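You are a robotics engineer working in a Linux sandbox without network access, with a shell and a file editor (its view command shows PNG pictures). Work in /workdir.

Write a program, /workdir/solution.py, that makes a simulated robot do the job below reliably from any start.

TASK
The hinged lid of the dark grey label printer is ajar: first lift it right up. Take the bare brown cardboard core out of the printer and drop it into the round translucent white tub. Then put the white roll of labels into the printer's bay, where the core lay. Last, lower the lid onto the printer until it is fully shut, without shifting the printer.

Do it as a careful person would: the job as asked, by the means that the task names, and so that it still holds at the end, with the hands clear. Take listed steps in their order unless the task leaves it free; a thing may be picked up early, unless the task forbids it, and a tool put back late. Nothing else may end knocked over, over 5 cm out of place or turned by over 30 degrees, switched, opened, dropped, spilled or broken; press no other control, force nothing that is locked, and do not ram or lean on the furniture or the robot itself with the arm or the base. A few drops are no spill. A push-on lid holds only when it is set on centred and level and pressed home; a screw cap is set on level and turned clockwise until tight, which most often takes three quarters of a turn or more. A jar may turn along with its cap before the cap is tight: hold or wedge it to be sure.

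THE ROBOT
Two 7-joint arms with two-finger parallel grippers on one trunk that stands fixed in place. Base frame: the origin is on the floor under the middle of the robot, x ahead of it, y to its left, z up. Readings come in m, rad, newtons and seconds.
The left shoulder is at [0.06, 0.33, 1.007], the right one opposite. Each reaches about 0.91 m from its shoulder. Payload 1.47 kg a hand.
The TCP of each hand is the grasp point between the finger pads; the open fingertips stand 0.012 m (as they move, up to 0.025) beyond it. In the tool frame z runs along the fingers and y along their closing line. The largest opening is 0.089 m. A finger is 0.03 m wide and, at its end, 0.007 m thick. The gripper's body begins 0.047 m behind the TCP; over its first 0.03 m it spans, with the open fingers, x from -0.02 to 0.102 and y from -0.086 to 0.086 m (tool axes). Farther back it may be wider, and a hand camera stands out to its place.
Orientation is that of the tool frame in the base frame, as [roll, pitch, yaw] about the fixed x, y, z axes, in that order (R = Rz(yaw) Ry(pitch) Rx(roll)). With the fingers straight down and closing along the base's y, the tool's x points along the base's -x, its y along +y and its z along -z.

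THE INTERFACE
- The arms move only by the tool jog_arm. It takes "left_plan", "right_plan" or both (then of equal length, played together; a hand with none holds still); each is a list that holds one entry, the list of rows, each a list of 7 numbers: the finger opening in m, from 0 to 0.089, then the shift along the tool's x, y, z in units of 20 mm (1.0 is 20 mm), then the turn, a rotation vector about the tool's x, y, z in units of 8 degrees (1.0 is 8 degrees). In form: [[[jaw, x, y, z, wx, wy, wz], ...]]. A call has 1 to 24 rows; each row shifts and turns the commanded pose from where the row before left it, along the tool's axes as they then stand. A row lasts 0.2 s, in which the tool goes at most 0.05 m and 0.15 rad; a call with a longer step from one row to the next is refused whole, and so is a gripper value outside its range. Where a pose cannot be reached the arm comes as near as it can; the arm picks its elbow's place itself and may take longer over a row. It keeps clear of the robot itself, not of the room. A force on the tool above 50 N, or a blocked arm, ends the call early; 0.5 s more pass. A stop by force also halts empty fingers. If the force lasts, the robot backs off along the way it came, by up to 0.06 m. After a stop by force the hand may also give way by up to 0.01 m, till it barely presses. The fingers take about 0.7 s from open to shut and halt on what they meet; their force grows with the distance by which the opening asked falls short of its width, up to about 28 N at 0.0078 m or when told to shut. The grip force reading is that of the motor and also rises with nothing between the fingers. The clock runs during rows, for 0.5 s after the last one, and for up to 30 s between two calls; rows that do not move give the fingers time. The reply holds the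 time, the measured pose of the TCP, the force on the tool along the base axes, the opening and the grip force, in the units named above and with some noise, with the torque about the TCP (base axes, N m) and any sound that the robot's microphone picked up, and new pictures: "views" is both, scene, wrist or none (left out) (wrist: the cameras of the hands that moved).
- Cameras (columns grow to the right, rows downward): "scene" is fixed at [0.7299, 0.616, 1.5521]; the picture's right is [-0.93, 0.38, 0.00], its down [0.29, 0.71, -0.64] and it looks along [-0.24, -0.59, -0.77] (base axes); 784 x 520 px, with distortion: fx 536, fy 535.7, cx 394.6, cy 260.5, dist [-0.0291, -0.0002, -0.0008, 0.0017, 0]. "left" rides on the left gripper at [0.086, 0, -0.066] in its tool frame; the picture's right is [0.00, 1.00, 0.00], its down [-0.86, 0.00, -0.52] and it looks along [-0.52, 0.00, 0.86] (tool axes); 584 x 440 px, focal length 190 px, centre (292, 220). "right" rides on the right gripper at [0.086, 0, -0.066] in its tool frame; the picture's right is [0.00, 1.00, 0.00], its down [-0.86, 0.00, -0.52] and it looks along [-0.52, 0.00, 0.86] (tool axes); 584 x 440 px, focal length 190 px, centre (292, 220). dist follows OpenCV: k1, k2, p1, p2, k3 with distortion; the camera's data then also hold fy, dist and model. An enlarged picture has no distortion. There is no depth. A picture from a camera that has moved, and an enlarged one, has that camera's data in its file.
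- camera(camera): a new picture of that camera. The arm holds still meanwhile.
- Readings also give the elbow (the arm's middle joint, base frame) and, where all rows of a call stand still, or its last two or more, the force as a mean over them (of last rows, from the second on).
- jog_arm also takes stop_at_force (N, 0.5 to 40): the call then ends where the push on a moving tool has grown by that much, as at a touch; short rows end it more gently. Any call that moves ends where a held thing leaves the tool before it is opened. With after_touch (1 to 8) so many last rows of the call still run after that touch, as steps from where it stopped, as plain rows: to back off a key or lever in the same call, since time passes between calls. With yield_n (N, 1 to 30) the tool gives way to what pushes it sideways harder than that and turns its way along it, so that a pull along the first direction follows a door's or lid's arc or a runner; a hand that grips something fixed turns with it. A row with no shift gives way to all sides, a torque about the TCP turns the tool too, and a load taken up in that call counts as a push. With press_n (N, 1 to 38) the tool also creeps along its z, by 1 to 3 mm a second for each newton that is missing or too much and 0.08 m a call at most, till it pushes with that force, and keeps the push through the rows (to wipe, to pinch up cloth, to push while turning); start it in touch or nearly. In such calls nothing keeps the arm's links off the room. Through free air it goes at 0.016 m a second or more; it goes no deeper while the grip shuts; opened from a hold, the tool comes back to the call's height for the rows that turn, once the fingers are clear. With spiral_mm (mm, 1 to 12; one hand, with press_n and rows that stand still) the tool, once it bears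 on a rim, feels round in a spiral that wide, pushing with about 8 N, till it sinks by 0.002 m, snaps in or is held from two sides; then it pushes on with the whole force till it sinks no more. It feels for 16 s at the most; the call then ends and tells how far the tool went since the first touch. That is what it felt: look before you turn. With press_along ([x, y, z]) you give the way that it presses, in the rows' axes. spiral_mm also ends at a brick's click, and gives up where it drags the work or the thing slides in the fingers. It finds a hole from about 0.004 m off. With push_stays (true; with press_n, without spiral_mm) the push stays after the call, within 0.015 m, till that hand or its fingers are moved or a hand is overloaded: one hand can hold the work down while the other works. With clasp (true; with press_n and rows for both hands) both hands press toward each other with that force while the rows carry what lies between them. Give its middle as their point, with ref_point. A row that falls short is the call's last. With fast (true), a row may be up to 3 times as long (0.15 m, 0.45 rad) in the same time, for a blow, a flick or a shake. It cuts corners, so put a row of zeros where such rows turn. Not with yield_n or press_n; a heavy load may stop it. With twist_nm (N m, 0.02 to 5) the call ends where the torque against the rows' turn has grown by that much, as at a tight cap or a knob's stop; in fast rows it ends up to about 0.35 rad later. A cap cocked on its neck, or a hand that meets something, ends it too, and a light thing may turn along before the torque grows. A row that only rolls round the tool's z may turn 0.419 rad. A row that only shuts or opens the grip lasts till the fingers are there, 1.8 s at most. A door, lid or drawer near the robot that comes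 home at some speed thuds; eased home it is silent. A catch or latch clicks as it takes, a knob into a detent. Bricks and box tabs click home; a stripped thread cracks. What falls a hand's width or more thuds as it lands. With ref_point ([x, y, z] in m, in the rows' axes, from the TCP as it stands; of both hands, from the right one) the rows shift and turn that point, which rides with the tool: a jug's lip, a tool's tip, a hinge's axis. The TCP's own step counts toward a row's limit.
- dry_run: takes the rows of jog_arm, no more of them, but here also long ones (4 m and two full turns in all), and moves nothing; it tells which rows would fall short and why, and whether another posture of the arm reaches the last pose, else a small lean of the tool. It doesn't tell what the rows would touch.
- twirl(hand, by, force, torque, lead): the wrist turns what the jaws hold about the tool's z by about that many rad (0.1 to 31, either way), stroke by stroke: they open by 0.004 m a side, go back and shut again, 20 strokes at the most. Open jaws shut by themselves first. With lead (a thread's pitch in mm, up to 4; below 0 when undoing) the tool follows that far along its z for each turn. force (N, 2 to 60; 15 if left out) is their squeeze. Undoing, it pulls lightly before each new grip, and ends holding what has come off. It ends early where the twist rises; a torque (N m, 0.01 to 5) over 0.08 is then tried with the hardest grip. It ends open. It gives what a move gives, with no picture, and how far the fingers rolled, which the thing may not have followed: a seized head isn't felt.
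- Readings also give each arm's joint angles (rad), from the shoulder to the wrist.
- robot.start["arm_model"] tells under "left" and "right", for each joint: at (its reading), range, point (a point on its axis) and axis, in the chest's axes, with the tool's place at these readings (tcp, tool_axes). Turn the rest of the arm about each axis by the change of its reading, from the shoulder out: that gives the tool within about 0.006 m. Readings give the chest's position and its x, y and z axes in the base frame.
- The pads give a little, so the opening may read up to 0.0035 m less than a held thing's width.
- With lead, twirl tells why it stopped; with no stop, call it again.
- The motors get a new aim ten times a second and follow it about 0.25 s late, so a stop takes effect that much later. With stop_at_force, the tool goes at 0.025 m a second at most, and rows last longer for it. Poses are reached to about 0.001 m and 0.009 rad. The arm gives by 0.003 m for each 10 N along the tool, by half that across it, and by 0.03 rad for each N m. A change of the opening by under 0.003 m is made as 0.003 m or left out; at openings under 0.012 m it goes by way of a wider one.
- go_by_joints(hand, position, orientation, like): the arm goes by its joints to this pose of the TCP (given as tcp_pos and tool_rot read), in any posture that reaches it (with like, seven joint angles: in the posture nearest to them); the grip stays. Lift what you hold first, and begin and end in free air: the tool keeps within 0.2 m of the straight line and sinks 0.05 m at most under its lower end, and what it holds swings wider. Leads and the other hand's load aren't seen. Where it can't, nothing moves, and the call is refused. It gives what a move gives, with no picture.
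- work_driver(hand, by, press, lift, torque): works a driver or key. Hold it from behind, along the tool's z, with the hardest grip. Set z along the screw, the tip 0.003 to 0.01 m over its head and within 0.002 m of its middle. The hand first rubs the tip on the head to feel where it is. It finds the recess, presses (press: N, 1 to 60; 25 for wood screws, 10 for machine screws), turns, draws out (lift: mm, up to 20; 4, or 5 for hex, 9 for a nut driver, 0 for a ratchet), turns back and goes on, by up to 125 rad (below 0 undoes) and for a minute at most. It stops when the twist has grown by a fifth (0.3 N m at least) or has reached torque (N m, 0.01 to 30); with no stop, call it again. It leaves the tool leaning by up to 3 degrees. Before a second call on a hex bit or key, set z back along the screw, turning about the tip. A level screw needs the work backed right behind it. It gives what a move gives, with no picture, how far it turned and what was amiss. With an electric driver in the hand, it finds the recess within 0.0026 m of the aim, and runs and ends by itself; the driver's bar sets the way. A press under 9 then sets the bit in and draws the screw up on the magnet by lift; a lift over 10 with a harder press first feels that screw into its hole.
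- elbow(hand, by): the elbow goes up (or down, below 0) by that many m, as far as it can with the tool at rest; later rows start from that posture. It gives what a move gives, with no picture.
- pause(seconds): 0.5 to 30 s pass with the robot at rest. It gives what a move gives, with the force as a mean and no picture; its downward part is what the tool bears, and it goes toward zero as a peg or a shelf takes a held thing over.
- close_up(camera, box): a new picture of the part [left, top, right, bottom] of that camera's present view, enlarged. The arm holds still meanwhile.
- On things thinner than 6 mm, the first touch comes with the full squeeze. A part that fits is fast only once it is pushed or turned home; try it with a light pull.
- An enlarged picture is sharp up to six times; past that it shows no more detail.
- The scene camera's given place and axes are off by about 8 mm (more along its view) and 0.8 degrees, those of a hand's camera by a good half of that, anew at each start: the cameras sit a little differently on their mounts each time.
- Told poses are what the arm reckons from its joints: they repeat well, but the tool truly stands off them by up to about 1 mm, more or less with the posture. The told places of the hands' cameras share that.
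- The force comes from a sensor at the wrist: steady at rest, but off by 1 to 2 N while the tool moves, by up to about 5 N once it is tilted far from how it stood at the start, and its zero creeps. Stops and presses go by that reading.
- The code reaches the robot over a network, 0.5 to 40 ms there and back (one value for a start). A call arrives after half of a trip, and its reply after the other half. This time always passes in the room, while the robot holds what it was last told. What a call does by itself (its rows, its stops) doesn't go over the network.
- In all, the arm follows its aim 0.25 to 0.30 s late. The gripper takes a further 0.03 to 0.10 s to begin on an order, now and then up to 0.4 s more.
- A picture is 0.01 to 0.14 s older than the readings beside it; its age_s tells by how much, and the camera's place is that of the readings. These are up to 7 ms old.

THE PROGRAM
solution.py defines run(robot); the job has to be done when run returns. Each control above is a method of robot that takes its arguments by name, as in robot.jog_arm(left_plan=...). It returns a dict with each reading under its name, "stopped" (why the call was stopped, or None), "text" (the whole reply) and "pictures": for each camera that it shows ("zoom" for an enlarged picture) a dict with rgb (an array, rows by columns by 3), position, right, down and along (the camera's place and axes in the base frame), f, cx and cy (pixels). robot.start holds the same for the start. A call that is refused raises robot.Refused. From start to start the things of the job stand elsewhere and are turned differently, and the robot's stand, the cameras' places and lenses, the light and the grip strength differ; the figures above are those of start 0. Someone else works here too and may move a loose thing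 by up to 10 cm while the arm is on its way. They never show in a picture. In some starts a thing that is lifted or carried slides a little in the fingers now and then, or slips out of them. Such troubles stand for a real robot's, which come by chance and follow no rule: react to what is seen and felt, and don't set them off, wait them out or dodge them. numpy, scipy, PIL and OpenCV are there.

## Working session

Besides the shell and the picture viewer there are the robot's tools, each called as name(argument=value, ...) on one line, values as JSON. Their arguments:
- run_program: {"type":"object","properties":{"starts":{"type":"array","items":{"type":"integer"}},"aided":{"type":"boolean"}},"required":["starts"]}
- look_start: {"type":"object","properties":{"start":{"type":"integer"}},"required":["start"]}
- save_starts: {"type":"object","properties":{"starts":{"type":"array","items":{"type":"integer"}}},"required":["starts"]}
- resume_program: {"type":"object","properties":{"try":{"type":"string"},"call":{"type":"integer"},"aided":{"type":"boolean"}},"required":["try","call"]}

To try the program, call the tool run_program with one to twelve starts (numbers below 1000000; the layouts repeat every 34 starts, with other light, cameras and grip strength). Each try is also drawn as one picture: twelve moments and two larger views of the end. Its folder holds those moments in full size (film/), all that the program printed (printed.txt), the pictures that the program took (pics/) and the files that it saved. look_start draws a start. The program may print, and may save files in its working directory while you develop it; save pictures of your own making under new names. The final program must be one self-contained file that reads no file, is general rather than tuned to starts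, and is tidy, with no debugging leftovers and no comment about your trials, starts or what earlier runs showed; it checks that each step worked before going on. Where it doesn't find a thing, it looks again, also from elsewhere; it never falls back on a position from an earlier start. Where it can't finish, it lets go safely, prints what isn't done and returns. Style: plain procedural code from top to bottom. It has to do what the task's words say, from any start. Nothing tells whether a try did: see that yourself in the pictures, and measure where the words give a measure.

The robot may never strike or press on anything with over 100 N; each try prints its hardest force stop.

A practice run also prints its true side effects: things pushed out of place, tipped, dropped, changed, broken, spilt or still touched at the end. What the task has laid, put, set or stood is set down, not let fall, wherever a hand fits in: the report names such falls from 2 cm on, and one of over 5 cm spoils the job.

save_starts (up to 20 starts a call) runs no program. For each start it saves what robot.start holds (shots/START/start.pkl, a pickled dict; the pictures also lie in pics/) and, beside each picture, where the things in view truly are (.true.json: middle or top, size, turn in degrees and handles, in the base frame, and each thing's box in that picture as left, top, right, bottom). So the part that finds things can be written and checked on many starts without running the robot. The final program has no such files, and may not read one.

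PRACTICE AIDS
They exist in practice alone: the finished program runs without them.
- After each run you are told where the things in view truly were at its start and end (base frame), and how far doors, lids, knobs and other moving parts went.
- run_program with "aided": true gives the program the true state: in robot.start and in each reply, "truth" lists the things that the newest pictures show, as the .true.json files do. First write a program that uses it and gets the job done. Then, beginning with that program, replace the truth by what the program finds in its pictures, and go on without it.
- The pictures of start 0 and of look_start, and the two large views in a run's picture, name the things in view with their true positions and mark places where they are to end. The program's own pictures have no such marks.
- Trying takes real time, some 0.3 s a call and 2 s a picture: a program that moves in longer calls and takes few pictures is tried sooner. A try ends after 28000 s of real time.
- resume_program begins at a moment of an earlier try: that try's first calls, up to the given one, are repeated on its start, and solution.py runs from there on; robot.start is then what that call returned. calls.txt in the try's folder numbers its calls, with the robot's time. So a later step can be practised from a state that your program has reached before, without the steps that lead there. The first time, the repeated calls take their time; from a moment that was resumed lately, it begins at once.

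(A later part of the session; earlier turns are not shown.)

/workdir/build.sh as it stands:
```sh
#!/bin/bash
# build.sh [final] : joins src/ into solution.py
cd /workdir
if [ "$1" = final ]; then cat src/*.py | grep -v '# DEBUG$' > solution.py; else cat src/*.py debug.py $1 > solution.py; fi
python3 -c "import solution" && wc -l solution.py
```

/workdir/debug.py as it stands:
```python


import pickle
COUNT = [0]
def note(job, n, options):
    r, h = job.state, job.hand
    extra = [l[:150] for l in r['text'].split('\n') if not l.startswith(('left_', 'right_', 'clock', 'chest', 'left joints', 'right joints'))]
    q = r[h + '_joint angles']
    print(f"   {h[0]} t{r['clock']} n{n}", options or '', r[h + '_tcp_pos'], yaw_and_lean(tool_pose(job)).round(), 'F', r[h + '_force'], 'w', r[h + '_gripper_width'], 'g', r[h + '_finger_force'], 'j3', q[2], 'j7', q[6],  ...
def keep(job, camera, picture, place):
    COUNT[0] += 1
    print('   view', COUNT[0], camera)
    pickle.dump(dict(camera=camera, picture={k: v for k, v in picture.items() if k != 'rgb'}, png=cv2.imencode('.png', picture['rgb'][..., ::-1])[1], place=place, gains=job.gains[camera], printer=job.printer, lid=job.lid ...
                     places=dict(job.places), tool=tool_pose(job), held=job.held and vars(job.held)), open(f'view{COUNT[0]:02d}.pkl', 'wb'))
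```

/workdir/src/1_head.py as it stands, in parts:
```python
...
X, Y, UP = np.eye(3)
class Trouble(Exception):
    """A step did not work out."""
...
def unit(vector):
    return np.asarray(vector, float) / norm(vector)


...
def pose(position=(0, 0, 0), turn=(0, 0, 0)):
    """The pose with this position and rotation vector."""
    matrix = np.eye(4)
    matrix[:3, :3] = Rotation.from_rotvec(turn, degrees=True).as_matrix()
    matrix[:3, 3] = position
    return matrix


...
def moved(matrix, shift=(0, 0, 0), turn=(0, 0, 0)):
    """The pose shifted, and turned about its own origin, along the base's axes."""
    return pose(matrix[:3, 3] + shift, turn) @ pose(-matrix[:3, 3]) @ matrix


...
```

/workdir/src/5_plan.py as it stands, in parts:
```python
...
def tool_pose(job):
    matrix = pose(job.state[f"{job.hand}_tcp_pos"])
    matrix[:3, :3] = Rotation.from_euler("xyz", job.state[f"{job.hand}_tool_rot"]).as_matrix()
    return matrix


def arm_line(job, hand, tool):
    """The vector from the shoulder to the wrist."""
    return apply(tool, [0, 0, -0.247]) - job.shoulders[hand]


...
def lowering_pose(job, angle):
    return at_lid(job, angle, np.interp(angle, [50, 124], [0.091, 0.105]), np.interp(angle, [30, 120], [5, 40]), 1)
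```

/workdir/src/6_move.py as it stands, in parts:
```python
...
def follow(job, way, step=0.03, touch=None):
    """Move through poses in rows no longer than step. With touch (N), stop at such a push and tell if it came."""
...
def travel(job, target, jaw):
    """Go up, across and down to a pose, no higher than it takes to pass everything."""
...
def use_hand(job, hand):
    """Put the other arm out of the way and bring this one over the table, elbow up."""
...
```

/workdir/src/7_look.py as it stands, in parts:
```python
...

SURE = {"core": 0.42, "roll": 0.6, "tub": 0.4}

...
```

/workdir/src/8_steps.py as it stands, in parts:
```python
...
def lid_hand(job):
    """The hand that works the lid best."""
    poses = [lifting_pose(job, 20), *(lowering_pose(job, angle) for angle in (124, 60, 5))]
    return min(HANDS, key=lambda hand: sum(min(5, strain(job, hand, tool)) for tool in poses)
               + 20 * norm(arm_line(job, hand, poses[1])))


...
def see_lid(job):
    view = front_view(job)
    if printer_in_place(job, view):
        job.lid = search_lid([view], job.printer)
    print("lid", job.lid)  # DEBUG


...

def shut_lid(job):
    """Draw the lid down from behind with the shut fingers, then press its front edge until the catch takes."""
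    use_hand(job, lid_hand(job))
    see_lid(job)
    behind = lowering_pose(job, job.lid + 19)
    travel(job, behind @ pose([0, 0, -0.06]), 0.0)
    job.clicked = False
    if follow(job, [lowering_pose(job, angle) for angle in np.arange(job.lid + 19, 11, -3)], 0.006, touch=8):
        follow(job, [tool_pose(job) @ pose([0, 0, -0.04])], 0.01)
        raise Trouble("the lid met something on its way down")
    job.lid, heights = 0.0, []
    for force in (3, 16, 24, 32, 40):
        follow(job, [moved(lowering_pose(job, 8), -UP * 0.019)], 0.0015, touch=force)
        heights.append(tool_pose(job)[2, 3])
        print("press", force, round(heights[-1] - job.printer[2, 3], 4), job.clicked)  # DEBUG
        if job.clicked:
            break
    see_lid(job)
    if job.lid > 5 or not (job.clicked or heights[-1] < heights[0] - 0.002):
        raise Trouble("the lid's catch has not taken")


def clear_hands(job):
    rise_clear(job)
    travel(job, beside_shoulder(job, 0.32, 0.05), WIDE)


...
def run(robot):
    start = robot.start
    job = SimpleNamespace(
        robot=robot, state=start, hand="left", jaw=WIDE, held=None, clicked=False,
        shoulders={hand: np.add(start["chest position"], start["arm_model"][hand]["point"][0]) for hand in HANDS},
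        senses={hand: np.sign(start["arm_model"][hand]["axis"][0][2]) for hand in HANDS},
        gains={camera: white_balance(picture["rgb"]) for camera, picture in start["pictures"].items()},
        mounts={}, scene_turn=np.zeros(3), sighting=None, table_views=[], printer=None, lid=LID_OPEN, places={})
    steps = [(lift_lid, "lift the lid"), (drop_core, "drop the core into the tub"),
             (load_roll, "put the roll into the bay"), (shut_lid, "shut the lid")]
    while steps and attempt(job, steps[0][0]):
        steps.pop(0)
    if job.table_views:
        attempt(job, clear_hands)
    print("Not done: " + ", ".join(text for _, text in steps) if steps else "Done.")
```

run_program(starts=[0])

```text
start 0: the program ran to its end; ended at 304 s after 152 calls; force stops 4, the hardest at 54 N; side effects: none; picture: runs/009_start0/film.png
truly, at the start (base frame, m): printer lid middle [0.687, 0.048, 0.848], turned to 24.6 degrees (shut 0.0, open 105.0); bare label core middle [0.682, 0.054, 0.777], turned -135.0 degrees; weighing tub middle [0.53, -0.006, 0.788], turned -50.0 degrees; thin used label roll middle [0.738, 0.291, 0.766], turned -123.0 degrees; printer's roll bay top [0.682, 0.054, 0.77], turned -135.0 degrees; print key middle [0.606, 0.087, 0.826], slid to -0.0 (shut 0.0, open 0.002); label printer middle [0.657, 0.078, 0.787], turned -135.0 degrees
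truly, at the end (base frame, m): printer lid middle [0.683, 0.053, 0.828], turned to -0.0 degrees (shut 0.0, open 105.0); bare label core middle [0.532, -0.01, 0.762], turned -152.0 degrees; weighing tub middle [0.53, -0.006, 0.788], turned -50.0 degrees; rubber stamp middle [0.389, -0.544, 0.839], turned -135.0 degrees; ink pad middle [0.459, -0.65, 0.808], turned -135.0 degrees; print key middle [0.606, 0.087, 0.826], slid to -0.0 (shut 0.0, open 0.002); label printer middle [0.657, 0.078, 0.787], turned -135.0 degrees
truly, parts that move: printer lid turns from 0 (shut) to 105 (open) degrees: 24.6 at the start, -0 to 105 on the way, -0 at the end; print key slides from 0 (shut) to 2 (open) mm: -0 at the start, -0 to -0 on the way, -0 at the end; tare key slides from 0 (shut) to 2 (open) mm: -0 at the start, -0 to -0 on the way, -0 at the end; on/off key slides from 0 (shut) to 2 (open) mm: -0 at the start, -0 to -0 on the way, -0 at the end
ar: 3, the hardest at 54 N']
   view 31 left
key [0.0004 0.0001 0.    ] 1.0
lid 4.0
   l t276.8 n5  [0.6633, 0.0704, 0.9474] [135.   5.] F [0.0, 0.0, 0.6] w 0.0 g 22.4 j3 -0.325 j7 2.628 ['stops so far: 3, the hardest at 54 N']
   l t280.6 n15 {'stop_at_force': 8} [0.6646, 0.0707, 0.8735] [135.   5.] F [-0.1, -0.1, 0.7] w 0.0 g 23.0 j3 -0.309 j7 2.604 ['stops so far: 3, the hardest at 54 N']
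   l t283.6 n20 {'stop_at_force': 3} [0.665, 0.0708, 0.86] [135.   5.] F [-0.3, -0.2, 1.5] w 0.0 g 22.4 j3 -0.305 j7 2.599 ['stops so far: 3, the hardest at 54 N', "stopped in row 12 (left hand): the force on the tool changed by as much as was asked; the commanded pose now lies on the row's line, as far along as t"]
press 3 0.1086 False
   l t286.1 n11 {'stop_at_force': 16} [0.664, 0.0714, 0.86] [135.   5.] F [-0.7, 0.1, 1.8] w 0.0 g 22.0 j3 -0.307 j7 2.599 ['stops so far: 3, the hardest at 54 N', "stopped in row 10 (left hand): the force on the tool changed by as much as was asked; the commanded pose now lies on the row's line, as far along as t"]
press 16 0.1086 False
   l t288.9 n11 {'stop_at_force': 24} [0.6644, 0.0712, 0.8596] [135.   5.] F [-8.5, 4.0, 20.7] w 0.0 g 21.9 j3 -0.309 j7 2.604 ['stops so far: 3, the hardest at 54 N']
press 24 0.1082 False
   l t291.7 n11 {'stop_at_force': 32} [0.6644, 0.0709, 0.8592] [135.   5.] F [-16.4, 6.9, 39.2] w 0.0 g 22.0 j3 -0.311 j7 2.606 ['stops so far: 3, the hardest at 54 N']
press 32 0.1078 False
   l t293.5 n11 {'stop_at_force': 40} [0.6655, 0.0707, 0.8598] [135.   5.] F [-0.7, 0.6, 3.0] w 0.0 g 22.0 j3 -0.312 j7 2.604 ['stops so far: 4, the hardest at 54 N', 'stopped in row 7 (left hand): the force on the tool passed its limit at 53 N (the readings are from after the stop); the commanded pose is now the mea']
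press 40 0.1084 False
   l t294.7 n3  [0.6657, 0.0712, 0.8897] [135.   5.] F [0.0, 0.0, 0.7] w 0.0 g 22.1 j3 -0.316 j7 2.608 ['stops so far: 4, the hardest at 54 N']
   l t296.7 n7  [0.6498, 0.084, 0.9517] [135.  10.] F [0.0, 0.1, 0.7] w 0.0888 g 0.2 j3 -0.333 j7 2.588 ['stops so far: 4, the hardest at 54 N']
   view 32 left
key [ 0.     -0.0002  0.    ] 1.0
lid 4.0
shut_lid: the lid's catch has not taken
   l t298.6 n6  [0.6502, 0.0843, 1.0014] [135.  10.] F [-0.2, 0.2, 0.7] w 0.0888 g 0.0 j3 -0.34 j7 2.609 ['stops so far: 4, the hardest at 54 N']
   l t303.8 n23  [0.38, 0.2801, 1.0771] [141.   0.] F [-0.1, 0.1, 0.7] w 0.0888 g 0.1 j3 -0.325 j7 2.791 ['stops so far: 4, the hardest at 54 N']
Not done: shut the lid
```

```bash
cd /workdir && sed -n '20,110p' runs/009_start0/printed.txt | sed -e 's/(left hand): the force on the tool changed.*/touch/' -e "s/{'stop_at_force': \([0-9.]*\)}/sf\1/" | cut -c1-190
```

```text
   l t38.8 n8  [0.6499, 0.0851, 0.9521] [135.  10.] F [-0.1, 0.1, -0.1] w 0.0888 g 0.1 j3 -0.18 j7 2.634 
   view 5 left
key [0.0002 0.0001 0.    ] 1.0
lid 102.0
   view 6 scene
look tub 0.5 [(0.72, array([ 0.5289, -0.0083,  0.7515]), 0), (0.13, array([ 1.0506, -0.2219,  0.7514]), 0)]
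   view 7 scene
look core 0.5 [(0.8, array([0.681 , 0.0506, 0.7789]), 45), (0.43, array([0.5212, 0.2326, 0.7589]), 59)]
costs {'left': np.float64(9.714301944153359), 'right': np.float64(106.0640787657584)}
grip core 5.64 [0.681  0.0506 0.8015] [135.   0.] 0.052 0.057999999999999996
   l t46.3 n8  [0.6805, 0.0499, 0.8612] [135.   0.] F [0.0, 0.1, -0.2] w 0.0576 g 0.1 j3 -0.175 j7 2.709 
   view 8 left
look core 0.15 [(0.89, array([0.6825, 0.0528, 0.7789]), 45), (0.12, array([ 0.63  , -0.0362,  0.7589]), 135)]
grip core 5.03 [0.6814 0.0539 0.8014] [135.   4.] 0.052 0.057999999999999996
   l t47.8 n2  [0.6818, 0.0531, 0.8613] [135.   4.] F [-0.2, -0.1, -0.2] w 0.0576 g 0.0 j3 -0.171 j7 2.686 
   l t51.4 n15 sf4 [0.6813, 0.0538, 0.8078] [134.   4.] F [0.0, 0.0, -0.2] w 0.0576 g 0.1 j3 -0.164 j7 2.665 
   l t53.9 n10 sf3 [0.6815, 0.0539, 0.7997] [134.   4.] F [-0.2, -0.1, 0.0] w 0.0576 g 0.0 j3 -0.159 j7 2.658 
   l t55.3 n3  [0.6815, 0.0538, 0.7999] [134.   4.] F [0.0, -0.1, 0.0] w 0.0516 g 10.3 j3 -0.159 j7 2.658 
   l t57.5 n8  [0.6805, 0.0541, 0.8618] [134.   4.] F [0.0, -0.1, -0.3] w 0.0516 g 10.3 j3 -0.176 j7 2.674 
   view 9 left
in hand [-0.0017 -0.0001  0.0021] [ 0.01  1.   -0.02] 0.97
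drop 4.1 [ 0.5289 -0.0082  0.8195] [120.  -4.]
   l t62.8 n13  [0.5302, -0.0088, 0.8788] [120.  -4.] F [-0.1, -0.2, -0.2] w 0.0516 g 10.7 j3 -0.143 j7 2.698 
   view 10 left
look tub 0.15 [(0.72, array([ 0.5298, -0.007 ,  0.7517]), 0), (0.03, array([0.6424, 0.1116, 0.7514]), 0)]
drop 4.1 [ 0.5297 -0.0069  0.8197] [120.  -4.]
   l t65.9 n2  [0.529, -0.0072, 0.88] [120.  -4.] F [0.1, -0.1, -0.4] w 0.0516 g 10.1 j3 -0.145 j7 2.698 
   l t69.3 n14 sf4 [0.5301, -0.0061, 0.8196] [120.  -4.] F [0.1, -0.1, -0.2] w 0.0516 g 10.7 j3 -0.138 j7 2.683 
   l t70.7 n3  [0.5302, -0.0061, 0.8197] [120.  -4.] F [0.0, -0.1, -0.2] w 0.0576 g 0.1 j3 -0.138 j7 2.683 
   l t72.7 n7  [0.53, -0.006, 0.8804] [120.  -4.] F [0.1, 0.1, -0.3] w 0.0576 g 0.0 j3 -0.148 j7 2.686 
   l t75.3 n10  [0.5296, -0.006, 1.001] [120.  -4.] F [0.2, 0.0, -0.3] w 0.0576 g 0.1 j3 -0.155 j7 2.69 
   view 11 left
look tub 0.15 [(0.97, array([ 0.5295, -0.0067,  0.7518]), 0), (0.05, array([0.4097, 0.1444, 0.7514]), 0)]
   view 12 left
look core 0.15 [(0.89, array([ 0.533 , -0.0112,  0.7589]), 29), (0.08, array([0.5459, 0.0521, 0.7589]), -3)]
   view 13 scene
look roll 0.5 [(0.98, array([0.7392, 0.2929, 0.7674]), 58), (0.35, array([1.0015, 0.2675, 0.7674]), 28)]
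costs {'left': np.float64(4.366086715363653), 'right': 122}
grip roll 1.22 [0.7382 0.2936 0.7857] [148.   4.] 0.052 0.076
   l t82.3 n24  [0.7292, 0.2814, 0.8531] [146.   4.] F [-0.1, 0.0, -0.3] w 0.0756 g 0.0 j3 -0.291 j7 2.482 
   l t83.5 n3  [0.7382, 0.2938, 0.8461] [147.   4.] F [-0.2, -0.1, -0.2] w 0.0756 g 0.1 j3 -0.291 j7 2.477 
   view 14 left
look roll 0.15 [(1.0, array([0.739 , 0.2909, 0.7678]), 58), (0.21, array([0.6048, 0.328 , 0.7674]), 134)]
grip roll 1.23 [0.738  0.2916 0.786 ] [148.   4.] 0.052 0.076
   l t84.9 n2  [0.7381, 0.2912, 0.8457] [148.   4.] F [-0.1, 0.1, -0.2] w 0.0756 g 0.1 j3 -0.288 j7 2.485 
   l t88.5 n15 sf4 [0.7375, 0.2917, 0.7925] [147.   4.] F [-0.1, -0.1, -0.1] w 0.0756 g 0.0 j3 -0.278 j7 2.464 
   l t91.0 n10 sf3 [0.7375, 0.2915, 0.7844] [147.   4.] F [-0.1, 0.1, -0.1] w 0.0756 g 0.0 j3 -0.276 j7 2.463 
   l t92.6 n3  [0.7373, 0.2913, 0.784] [147.   4.] F [-0.1, 0.0, -0.1] w 0.0519 g 27.2 j3 -0.276 j7 2.463 
   l t94.8 n8  [0.7382, 0.2917, 0.8465] [147.   4.] F [0.1, 0.1, -0.5] w 0.0519 g 27.0 j3 -0.297 j7 2.48 
seat 3.19 [0.6809 0.0536 0.8057] [135.   4.] 0.052 0.057999999999999996
   l t97.9 n18  [0.6995, 0.1285, 0.8827] [139.   4.] F [0.2, -0.2, -0.2] w 0.0441 g 0.1 j3 -0.258 j7 2.606 ['heard: thud', 'stopped in row 12 (left hand): the held thing left the tool; the c
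load_roll: the roll is not in the fingers
   view 15 left
look roll 0.15 [(0.99, array([0.7105, 0.1602, 0.7676]), 51), (0.26, array([0.6092, 0.1257, 0.7674]), 45)]
costs {'left': np.float64(7.628795362845175), 'right': 122}
grip roll 4.47 [0.7105 0.1602 0.7842] [51. -0.] 0.032 0.056
   l t103.3 n19  [0.7105, 0.16, 0.8438] [51.  0.] F [0.3, -0.3, -0.4] w 0.0561 g 0.1 j3 -0.01 j7 1.134 
   view 16 left
look roll 0.15 [(0.96, array([0.7103, 0.1605, 0.7677]), 50), (0.26, array([0.5713, 0.0655, 0.7674]), 135)]
grip roll 4.17 [0.7103 0.1605 0.7843] [50. -0.] 0.032 0.056
   l t104.7 n2  [0.7102, 0.1614, 0.8449] [51. -0.] F [0.0, 0.0, -0.1] w 0.0561 g 0.0 j3 -0.01 j7 1.133 
   l t108.3 n15 sf4 [0.7107, 0.1614, 0.7901] [50. -1.] F [0.1, -0.1, 0.0] w 0.0561 g 0.0 j3 -0.014 j7 1.129 
   l t110.7 n9 sf3 [0.7107, 0.1603, 0.7822] [51.  0.] F [0.1, -0.1, -0.2] w 0.0561 g 0.2 j3 -0.012 j7 1.133 
   l t112.2 n3  [0.7107, 0.1603, 0.7822] [51.  0.] F [0.1, -0.1, -0.1] w 0.0315 g 21.7 j3 -0.012 j7 1.133 
   l t114.4 n8  [0.7098, 0.1604, 0.8444] [50.  0.] F [0.1, -0.1, -0.5] w 0.0315 g 22.3 j3 -0.012 j7 1.124 
load_roll: the roll has to be taken anew by its ends
aside 217 2.87 [0.711 0.222 0.782] [60. -0.]
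   l t117.1 n9  [0.7103, 0.2231, 0.842] [60.  0.] F [0.1, -0.2, -0.4] w 0.0315 g 22.6 j3 -0.058 j7 1.185 
   l t120.7 n15 sf4 [0.7113, 0.2222, 0.7899] [60.  0.] F [0.2, -0.2, -0.3] w 0.0315 g 22.7 j3 -0.058 j7 1.185 
   l t123.5 n16 sf3 [0.7117, 0.222, 0.7837] [60. -0.] F [0.2, -0.2, 0.6] w 0.0315 g 21.7 j3 -0.058 j7 1.185 ["stopped in row 11 touch
rest [ 0.0011 -0.0002  0.0018]
   l t124.9 n3  [0.711, 0.2222, 0.784] [60. -0.] F [0.1, -0.3, 0.1] w 0.0375 g 0.2 j3 -0.058 j7 1.183 
   l t127.1 n8  [0.7106, 0.2219, 0.8441] [60.  0.] F [0.0, -0.2, 0.0] w 0.0375 g 0.0 j3 -0.063 j7 1.187 
   view 17 left
look roll 0.15 [(0.97, array([0.7113, 0.2224, 0.7677]), 60), (0.31, array([0.5872, 0.2846, 0.7672]), 45)]
costs {'left': np.float64(6.365130125355968), 'right': 122}
grip roll 2.93 [0.7113 0.2224 0.786 ] [-30.   0.] 0.052 0.076
   l t132.6 n19  [0.7118, 0.2226, 0.8457] [-30.  -0.] F [0.0, -0.2, 0.2] w 0.0756 g 0.0 j3 0.215 j7 -0.265 
   view 18 left
look roll 0.15 [(0.96, array([0.7115, 0.2227, 0.7678]), 59), (0.34, array([0.6354, 0.328 , 0.7674]), 45)]
grip roll 2.56 [0.7115 0.2227 0.7861] [-31.   0.] 0.052 0.076
   l t134.0 n2  [0.7113, 0.2228, 0.8459] [-31.   0.] F [-0.3, -0.3, 0.0] w 0.0756 g 0.1 j3 0.216 j7 -0.283 
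   l t137.6 n15 sf4 [0.7106, 0.223, 0.7924] [-31.  -0.] F [0.0, -0.2, 0.1] w 0.0756 g 0.0 j3 0.209 j7 -0.279 
   l t140.1 n10 sf3 [0.7115, 0.2219, 0.7842] [-31.   0.] F [0.1, -0.2, 0.2] w 0.0756 g 0.0 j3 0.201 j7 -0.272 
   l t141.7 n3  [0.7115, 0.2219, 0.7844] [-30.   0.] F [0.0, -0.1, 0.3] w 0.0519 g 27.1 j3 0.199 j7 -0.264 
   l t143.9 n8  [0.7117, 0.2228, 0.8459] [-31.  -0.] F [0.0, 0.0, -0.2] w 0.0519 g 27.4 j3 0.216 j7 -0.29 
seat 3.72 [0.6809 0.0536 0.8057] [135.   4.] 0.052 0.057999999999999996
   l t149.6 n24  [0.6888, 0.096, 0.8829] [93.  3.] F [0.1, -0.2, -0.1] w 0.0519 g 27.4 j3 -0.134 j7 1.904 
   l t152.0 n9  [0.6809, 0.0541, 0.8862] [135.   4.] F [0.0, 0.0, -0.2] w 0.0519 g 27.6 j3 -0.264 j7 2.655 
   view 19 left
key [0.0004 0.0001 0.    ] 1.0
```

View /workdir/runs/009_start0/film.png

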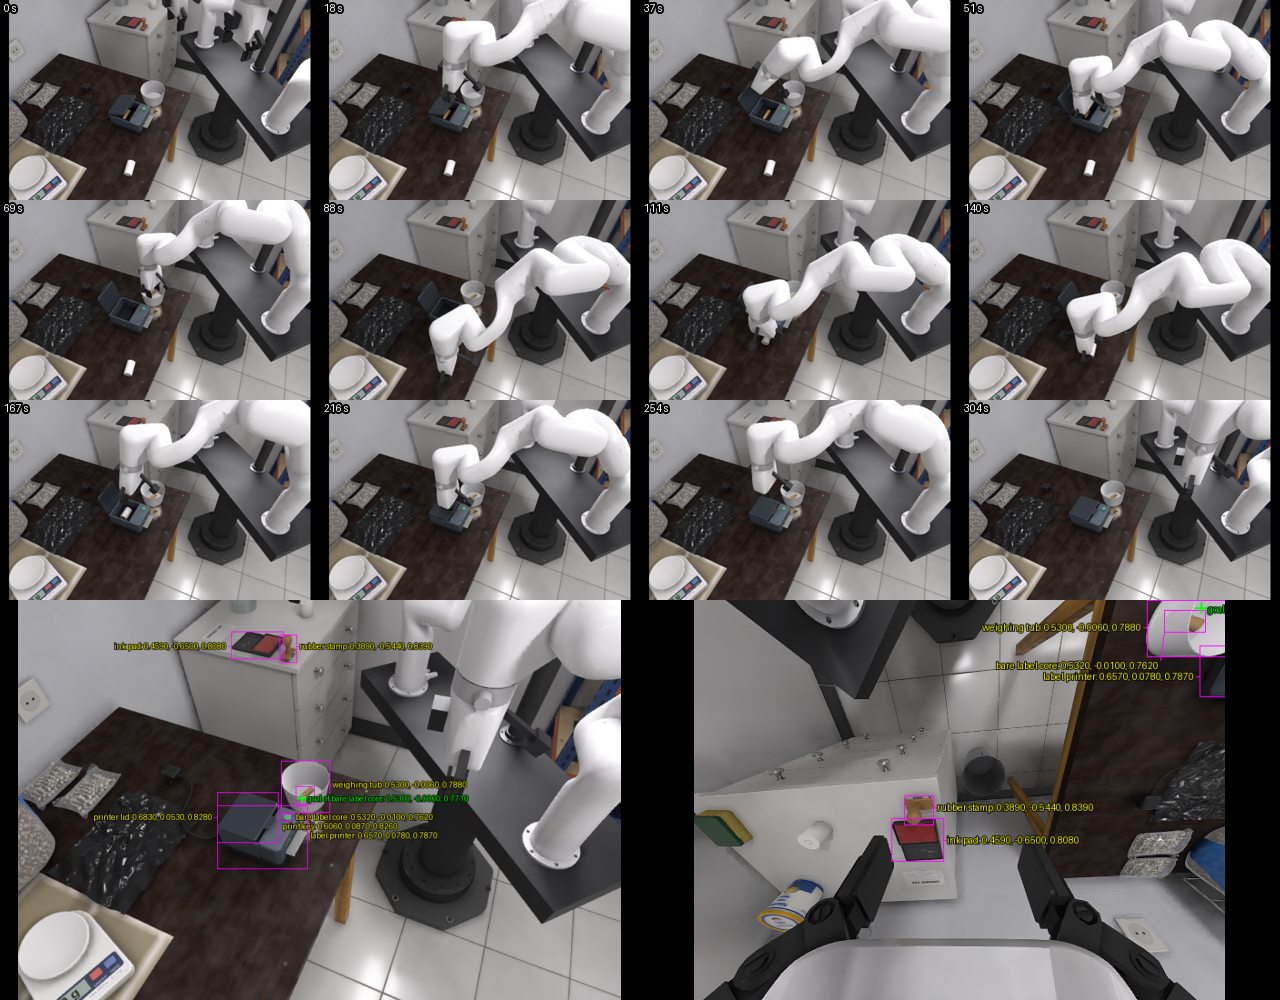

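```bash
cd /workdir && cat > lg.sh <<'E'
#!/bin/bash
sed -e 's/(\(left\|right\) hand): the force on the tool changed.*/touch/' -e "s/{'stop_at_force': \([0-9.]*\)}/sf\1/" -e 's/np.float64//g; s/array//g' $1/printed.txt | cut -c1-${2:-190}
E
chmod +x lg.sh; ./lg.sh runs/009_start0 | sed -n '111,160p'
```

```text
   view 20 left
in hand [-0.0017  0.0007  0.0015] [ 0. -1.  0.] 1.0
   l t153.6 n4  [0.6795, 0.0549, 0.8756] [135.   4.] F [0.0, -0.1, -0.1] w 0.0519 g 27.7 j3 -0.262 j7 2.649 
   l t157.6 n17 sf4 [0.6795, 0.0554, 0.8124] [135.   4.] F [-0.1, -0.1, 0.0] w 0.0519 g 27.7 j3 -0.253 j7 2.635 
   l t160.7 n15 sf3 [0.6804, 0.0548, 0.8043] [135.   4.] F [0.1, -0.3, 0.5] w 0.0519 g 27.3 j3 -0.246 j7 2.63 ["stopped in row 13 touch
rest [ 0.0009 -0.0002 -0.0009]
   l t162.1 n3  [0.6804, 0.0547, 0.8044] [135.   4.] F [-0.1, -0.2, 0.4] w 0.0579 g 0.1 j3 -0.246 j7 2.63 
   l t164.3 n8  [0.6797, 0.055, 0.8648] [135.   4.] F [-0.2, -0.1, 0.5] w 0.0579 g 0.1 j3 -0.264 j7 2.646 
   l t165.3 n2  [0.6802, 0.0555, 0.8761] [135.   4.] F [0.0, -0.1, 0.3] w 0.0579 g 0.0 j3 -0.265 j7 2.648 
   l t167.5 n8  [0.6497, 0.0839, 0.9512] [135.  10.] F [-0.1, -0.2, 0.4] w 0.0888 g 0.1 j3 -0.291 j7 2.602 
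   view 21 left
key [0.     0.0001 0.    ] 1.0
lid 104.0
   view 22 left
look roll 0.15 [(0.92, ([0.6821, 0.0528, 0.7875]), 46), (0.2, ([ 0.5623, -0.0853,  0.7674]), 59)]
   l t169.2 n4  [0.6503, 0.0847, 0.9514] [134.  10.] F [-0.1, -0.1, 0.4] w 0.0888 g 0.1 j3 -0.286 j7 2.585 
   view 23 left
key [ 0.0001 -0.0001  0.    ] 1.0
lid 103.0
   l t171.9 n10  [0.7266, 0.008, 0.9887] [135.  40.] F [-0.7, -0.1, 0.7] w 0.0 g 22.3 j3 -0.105 j7 2.351 
   l t177.7 n24 sf8 [0.711, 0.0229, 0.9512] [135.  25.] F [-0.3, -0.2, 0.7] w 0.0 g 22.7 j3 -0.222 j7 2.513 
   l t180.6 n24 sf8 [0.6853, 0.0511, 0.9297] [135.  14.] F [-0.4, -0.1, 0.8] w 0.0 g 22.8 j3 -0.279 j7 2.58 ["stopped in row 12 touch
   l t182.4 n6  [0.6782, 0.0576, 0.9703] [135.  14.] F [0.0, -0.3, 0.2] w 0.0 g 23.0 j3 -0.291 j7 2.59 
shut_lid: the lid met something on its way down
   l t184.2 n6  [0.6503, 0.0843, 0.952] [135.  10.] F [-0.1, -0.3, 0.4] w 0.0888 g 0.1 j3 -0.314 j7 2.59 
   view 24 left
key [ 0.0001 -0.      0.    ] 1.0
lid 48.0
   l t186.3 n7  [0.682, 0.0529, 0.9973] [135.  20.] F [-0.3, -0.1, 0.5] w 0.0 g 20.4 j3 -0.279 j7 2.566 
   l t191.9 n24 sf8 [0.6715, 0.0628, 0.8979] [135.   5.] F [-0.1, -0.3, 0.7] w 0.0 g 21.1 j3 -0.305 j7 2.627 
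   l t193.9 n7 sf8 [0.6641, 0.0708, 0.8723] [135.   5.] F [0.2, 0.0, 0.4] w 0.0 g 20.2 j3 -0.304 j7 2.609 
   l t196.3 n20 sf3 [0.6641, 0.0709, 0.8638] [135.   5.] F [-0.1, 0.0, 1.1] w 0.0 g 22.0 j3 -0.3 j7 2.602 ["stopped in row 9 touch
press 3 0.1124 False
   l t199.0 n14 sf16 [0.664, 0.071, 0.8636] [135.   5.] F [-0.2, 0.0, 3.0] w 0.0 g 22.1 j3 -0.302 j7 2.604 ["stopped in row 11 touch
press 16 0.1122 False
   l t202.4 n14 sf24 [0.6639, 0.071, 0.8594] [135.   5.] F [-8.9, 2.2, 22.5] w 0.0 g 21.5 j3 -0.3 j7 2.602 ['heard: click']
press 24 0.108 True
   l t203.6 n3  [0.6631, 0.0716, 0.876] [135.   5.] F [0.0, 0.0, 0.4] w 0.0 g 20.1 j3 -0.305 j7 2.606 
shut_lid: the left arm fell short
   l t204.6 n2  [0.6637, 0.0714, 0.8912] [135.   5.] F [0.1, -0.2, 0.2] w 0.0 g 20.2 j3 -0.309 j7 2.611 
   l t206.6 n7  [0.6493, 0.0848, 0.9511] [135.  10.] F [-0.1, -0.1, 0.4] w 0.0888 g 0.2 j3 -0.323 j7 2.585 
   view 25 left
key [ 0.0001 -0.0001  0.    ] 1.0
lid 4.0
   l t208.9 n5  [0.6647, 0.0704, 0.9469] [135.   5.] F [-0.1, 0.0, 0.4] w 0.0 g 22.8 j3 -0.318 j7 2.628 
   l t212.7 n14 sf8 [0.6642, 0.0704, 0.8733] [135.   5.] F [0.0, -0.2, 0.5] w 0.0 g 23.0 j3 -0.307 j7 2.611 
   l t215.6 n20 sf3 [0.6631, 0.0716, 0.8598] [135.   5.] F [0.2, -0.3, 0.9] w 0.0 g 21.5 j3 -0.3 j7 2.599 ["stopped in row 12 touch
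press 3 0.1084 False
   l t218.1 n11 sf16 [0.6632, 0.0718, 0.8598] [135.   5.] F [-0.4, 0.2, 1.8] w 0.0 g 21.8 j3 -0.3 j7 2.597 ["stopped in row 10 touch
press 16 0.1084 False
```

```bash
cd /workdir && python3 - <<'E'
s=open('src/5_plan.py').read()
s=s.replace("np.interp(angle, [50, 124], [0.091, 0.105])","np.interp(angle, [95, 124], [0.089, 0.105])")
open('src/5_plan.py','w').write(s)
s=open('src/7_look.py').read()
s=s.replace('"core": 0.42','"core": 0.55')
open('src/7_look.py','w').write(s)
s=open('src/8_steps.py').read()
i=s.index("def shut_lid"); j=s.index("def clear_hands")
s=s[:i]+'''def press_home(job):
    """Press on the lid, harder each time, until its catch clicks or it is felt to have sunk."""
    inward = -unit(arm_line(job, job.hand, tool_pose(job)) * [1, 1, 0])
    heights = []
    for force in (3, 16, 24, 32, 40):
        # An outstretched arm shoves outward as it bears down, so it is aimed a little inward.
        follow(job, [moved(tool_pose(job), 0.045 * (0.12 * inward * bool(heights) - UP))], 0.0015, touch=force)
        heights.append(tool_pose(job)[2, 3])
        print("press", force, round(heights[-1] - job.printer[2, 3], 4), job.latched)  # DEBUG
        job.latched = job.latched or heights[-1] < heights[0] - 0.0025
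        if job.latched:
            return


def shut_lid(job):
    """Draw the lid down from behind with the shut fingers, then press it home near its front edge."""
    use_hand(job, lid_hand(job))
    see_lid(job)
    if job.lid > 7:
        job.latched = False
    if not job.latched:
        arc = [lowering_pose(job, angle) for angle in np.arange(job.lid + 20, 11, -3)]
        travel(job, arc[0] @ pose([0, 0, -0.06]), 0.0)
        if follow(job, arc, 0.006, touch=8):
            follow(job, [tool_pose(job) @ pose([0, 0, -0.04])], 0.01)
            raise Trouble("the lid met something on its way down")
        job.lid = 0.0
        press_home(job)
        see_lid(job)
    if job.lid > 7 or not job.latched:
        raise Trouble("the lid's catch has not taken")


'''+s[j:]
s=s.replace("clicked=False","latched=False")
open('src/8_steps.py','w').write(s)
s=open('src/6_move.py').read()
s=s.replace("job.clicked","job.latched")
open('src/6_move.py','w').write(s)
E
./build.sh
```

```text
980 solution.py
```

```bash
cd /workdir && sed -i 's/for force in (3, 16, 24, 32, 40)/for force in (6, 16, 24, 32, 40)/' src/8_steps.py && cat >> debug.py <<'E'
import builtins
def print(*a):
    with open('log.txt', 'a') as f: builtins.print(*a, file=f)
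    s = str(a[0])
    if s.startswith(('Done', 'Not done')) or (':' in s and not s.startswith(' ')): builtins.print(s[:150])
E
sed -i 's#\$1/printed.txt#$1/log.txt#' lg.sh; ./build.sh
```

```text
985 solution.py
```

run_program(starts=[1,2,3,4,5,6])

```text
start 1: the program ran to its end; ended at 203 s after 118 calls; force stops 0; side effects: none; picture: runs/010_start1/film.png
truly, at the start (base frame, m): printer lid middle [0.652, 0.013, 0.848], turned to 24.6 degrees (shut 0.0, open 105.0); bare label core middle [0.646, 0.019, 0.777], turned -135.0 degrees; weighing tub middle [0.498, -0.082, 0.788], turned 30.0 degrees; thin used label roll middle [0.694, 0.254, 0.766], turned -33.0 degrees; printer's roll bay top [0.646, 0.019, 0.77], turned -135.0 degrees; print key middle [0.571, 0.052, 0.826], slid to -0.0 (shut 0.0, open 0.002); label printer middle [0.622, 0.043, 0.787], turned -135.0 degrees
truly, at the end (base frame, m): printer lid middle [0.694, -0.03, 0.871], turned to 105.0 degrees (shut 0.0, open 105.0); bare label core middle [0.646, 0.018, 0.778], turned -135.0 degrees; weighing tub middle [0.498, -0.082, 0.788], turned 30.0 degrees; thin used label roll middle [0.694, 0.254, 0.766], turned -33.0 degrees; printer's roll bay top [0.646, 0.018, 0.77], turned -135.0 degrees; rubber stamp middle [0.354, -0.58, 0.839], turned -135.0 degrees; print key middle [0.571, 0.052, 0.826], slid to -0.0 (shut 0.0, open 0.002); ink pad middle [0.424, -0.686, 0.808], turned -135.0 degrees; label printer middle [0.622, 0.043, 0.787], turned -135.0 degrees
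truly, parts that move: printer lid turns from 0 (shut) to 105 (open) degrees: 24.6 at the start, 24.6 to 105 on the way, 105 at the end; print key slides from 0 (shut) to 2 (open) mm: -0 at the start, -0 to -0 on the way, -0 at the end; tare key slides from 0 (shut) to 2 (open) mm: -0 at the start, -0 to -0 on the way, -0 at the end; on/off key slides from 0 (shut) to 2 (open) mm: -0 at the start, -0 to -0 on the way, -0 at the end
drop_core: the left hand cannot get at the core
drop_core: the left hand cannot get at the core
drop_core: the left hand cannot get at the core
drop_core: the left hand cannot get at the core
drop_core: the left hand cannot get at the core
drop_core: the left hand cannot get at the core
Not done: drop the core into the tub, put the roll into the bay, shut the lid

start 2: the program ran to its end; ended at 150 s after 77 calls; force stops 0; side effects: none; picture: runs/010_start2/film.png
truly, at the start (base frame, m): printer lid middle [0.687, -0.022, 0.848], turned to 24.6 degrees (shut 0.0, open 105.0); bare label core middle [0.682, -0.017, 0.777], turned -135.0 degrees; weighing tub middle [0.542, -0.097, 0.788], turned -130.0 degrees; thin used label roll middle [0.634, 0.186, 0.766], turned -72.0 degrees; printer's roll bay top [0.682, -0.017, 0.77], turned -135.0 degrees; print key middle [0.606, 0.016, 0.826], slid to -0.0 (shut 0.0, open 0.002); label printer middle [0.657, 0.008, 0.787], turned -135.0 degrees
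truly, at the end (base frame, m): printer lid middle [0.683, -0.018, 0.828], turned to -0.0 degrees (shut 0.0, open 105.0); bare label core middle [0.542, -0.095, 0.761], turned -132.0 degrees; weighing tub middle [0.542, -0.097, 0.788], turned -130.0 degrees; thin used label roll middle [0.681, -0.015, 0.786], turned -135.0 degrees; printer's roll bay top [0.682, -0.017, 0.77], turned -135.0 degrees; rubber stamp middle [0.389, -0.615, 0.839], turned -135.0 degrees; print key middle [0.606, 0.016, 0.826], slid to -0.0 (shut 0.0, open 0.002)
truly, parts that move: printer lid turns from 0 (shut) to 105 (open) degrees: 24.6 at the start, -0 to 105 on the way, -0 at the end; print key slides from 0 (shut) to 2 (open) mm: -0 at the start, -0 to -0 on the way, -0 at the end; tare key slides from 0 (shut) to 2 (open) mm: -0 at the start, -0 to -0 on the way, -0 at the end; on/off key slides from 0 (shut) to 2 (open) mm: -0 at the start, -0 to -0 on the way, -0 at the end
drop_core: the right hand cannot get at the core
Done.

start 3: the program ran to its end; ended at 175 s after 90 calls; force stops 0; side effects: none; picture: runs/010_start3/film.png
truly, at the start (base frame, m): printer lid middle [0.616, -0.022, 0.848], turned to 24.6 degrees (shut 0.0, open 105.0); bare label core middle [0.611, -0.017, 0.777], turned -135.0 degrees; weighing tub middle [0.399, -0.066, 0.788], turned -83.0 degrees; thin used label roll middle [0.651, 0.296, 0.766], turned -7.0 degrees; printer's roll bay top [0.611, -0.017, 0.77], turned -135.0 degrees; print key middle [0.535, 0.016, 0.826], slid to -0.0 (shut 0.0, open 0.002); label printer middle [0.586, 0.008, 0.787], turned -135.0 degrees; label printer cord middle [0.726, -0.12, 0.764]; label printer plug middle [0.756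, -0.26, 0.771], turned -135.0 degrees
truly, at the end (base frame, m): printer lid middle [0.612, -0.018, 0.828], turned to -0.0 degrees (shut 0.0, open 105.0); bare label core middle [0.399, -0.066, 0.761], turned -130.0 degrees; weighing tub middle [0.399, -0.066, 0.788], turned -83.0 degrees; thin used label roll middle [0.612, -0.018, 0.786], turned 45.0 degrees; printer's roll bay top [0.611, -0.017, 0.77], turned -135.0 degrees; print key middle [0.535, 0.016, 0.826], slid to -0.0 (shut 0.0, open 0.002); rubber stamp middle [0.318, -0.615, 0.839], turned -135.0 degrees
truly, parts that move: printer lid turns from 0 (shut) to 105 (open) degrees: 24.6 at the start, -0 to 105 on the way, -0 at the end; print key slides from 0 (shut) to 2 (open) mm: -0 at the start, -0 to -0 on the way, -0 at the end; tare key slides from 0 (shut) to 2 (open) mm: -0 at the start, -0 to -0 on the way, -0 at the end; on/off key slides from 0 (shut) to 2 (open) mm: -0 at the start, -0 to -0 on the way, -0 at the end
drop_core: the right hand cannot get at the core
Done.

start 4: the program ran to its end; ended at 212 s after 115 calls; force stops 0; side effects: none; picture: runs/010_start4/film.png
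truly, at the start (base frame, m): printer lid middle [0.687, -0.022, 0.848], turned to 24.6 degrees (shut 0.0, open 105.0); bare label core middle [0.682, -0.017, 0.777], turned -135.0 degrees; weighing tub middle [0.718, -0.324, 0.788], turned -161.0 degrees; thin used label roll middle [0.634, 0.19, 0.766], turned -10.0 degrees; printer's roll bay top [0.682, -0.017, 0.77], turned -135.0 degrees; print key middle [0.606, 0.016, 0.826], slid to -0.0 (shut 0.0, open 0.002); rubber stamp middle [0.389, -0.615, 0.839], turned -135.0 degrees; label printer middle [0.657, 0.008, 0.787], turned -135.0 degrees
truly, at the end (base frame, m): printer lid middle [0.683, -0.018, 0.828], turned to -0.0 degrees (shut 0.0, open 105.0); bare label core middle [0.718, -0.322, 0.761], turned -171.0 degrees; weighing tub middle [0.718, -0.324, 0.788], turned -161.0 degrees; thin used label roll middle [0.68, -0.014, 0.786], turned 45.0 degrees; printer's roll bay top [0.682, -0.017, 0.77], turned -135.0 degrees; rubber stamp middle [0.389, -0.615, 0.839], turned -135.0 degrees; print key middle [0.606, 0.016, 0.826], slid to -0.0 (shut 0.0, open 0.002)
truly, parts that move: printer lid turns from 0 (shut) to 105 (open) degrees: 24.6 at the start, -0 to 105 on the way, -0 at the end; print key slides from 0 (shut) to 2 (open) mm: -0 at the start, -0 to -0 on the way, -0 at the end; tare key slides from 0 (shut) to 2 (open) mm: -0 at the start, -0 to -0 on the way, -0 at the end; on/off key slides from 0 (shut) to 2 (open) mm: -0 at the start, -0 to -0 on the way, -0 at the end
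drop_core: the right hand cannot get at the core
drop_core: the core is not in the fingers
drop_core: the right arm fell short
Done.

start 5: the program ran to its end; ended at 186 s after 97 calls; force stops 0; side effects: none; picture: runs/010_start5/film.png
truly, at the start (base frame, m): printer lid middle [0.616, -0.022, 0.848], turned to 24.6 degrees (shut 0.0, open 105.0); bare label core middle [0.611, -0.017, 0.777], turned -135.0 degrees; weighing tub middle [0.622, -0.313, 0.788], turned 160.0 degrees; thin used label roll middle [0.733, 0.164, 0.766], turned -126.0 degrees; printer's roll bay top [0.611, -0.017, 0.77], turned -135.0 degrees; print key middle [0.535, 0.016, 0.826], slid to -0.0 (shut 0.0, open 0.002); label printer middle [0.586, 0.008, 0.787], turned -135.0 degrees
truly, at the end (base frame, m): printer lid middle [0.612, -0.018, 0.828], turned to -0.0 degrees (shut 0.0, open 105.0); bare label core middle [0.619, -0.3, 0.762], turned -170.0 degrees; weighing tub middle [0.622, -0.313, 0.788], turned 160.0 degrees; thin used label roll middle [0.611, -0.016, 0.786], turned -135.0 degrees; printer's roll bay top [0.611, -0.017, 0.77], turned -135.0 degrees; print key middle [0.535, 0.016, 0.826], slid to -0.0 (shut 0.0, open 0.002); rubber stamp middle [0.318, -0.615, 0.839], turned -135.0 degrees
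truly, parts that move: printer lid turns from 0 (shut) to 105 (open) degrees: 24.6 at the start, -0 to 105 on the way, -0 at the end; print key slides from 0 (shut) to 2 (open) mm: -0 at the start, -0 to -0 on the way, -0 at the end; tare key slides from 0 (shut) to 2 (open) mm: -0 at the start, -0 to -0 on the way, -0 at the end; on/off key slides from 0 (shut) to 2 (open) mm: -0 at the start, -0 to -0 on the way, -0 at the end
Done.

start 6: the program ran to its end; ended at 165 s after 86 calls; force stops 0; side effects: none; picture: runs/010_start6/film.png
truly, at the start (base frame, m): printer lid middle [0.652, 0.013, 0.848], turned to 24.6 degrees (shut 0.0, open 105.0); bare label core middle [0.646, 0.019, 0.777], turned -135.0 degrees; weighing tub middle [0.476, -0.026, 0.788], turned 92.0 degrees; thin used label roll middle [0.69, 0.3, 0.766], turned 111.0 degrees; printer's roll bay top [0.646, 0.019, 0.77], turned -135.0 degrees; print key middle [0.571, 0.052, 0.826], slid to -0.0 (shut 0.0, open 0.002)
truly, at the end (base frame, m): printer lid middle [0.647, 0.017, 0.828], turned to -0.0 degrees (shut 0.0, open 105.0); bare label core middle [0.485, -0.034, 0.762], turned -132.0 degrees; weighing tub middle [0.476, -0.026, 0.788], turned 92.0 degrees; thin used label roll middle [0.648, 0.019, 0.786], turned -135.0 degrees; rubber stamp middle [0.354, -0.58, 0.839], turned -135.0 degrees; print key middle [0.571, 0.052, 0.826], slid to -0.0 (shut 0.0, open 0.002); ink pad middle [0.424, -0.686, 0.808], turned -135.0 degrees; label printer middle [0.622, 0.043, 0.787], turned -135.0 degrees
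truly, parts that move: printer lid turns from 0 (shut) to 105 (open) degrees: 24.6 at the start, -0 to 105 on the way, -0 at the end; print key slides from 0 (shut) to 2 (open) mm: -0 at the start, -0 to -0 on the way, -0 at the end; tare key slides from 0 (shut) to 2 (open) mm: -0 at the start, -0 to -0 on the way, -0 at the end; on/off key slides from 0 (shut) to 2 (open) mm: -0 at the start, -0 to -0 on the way, -0 at the end
Done.
```

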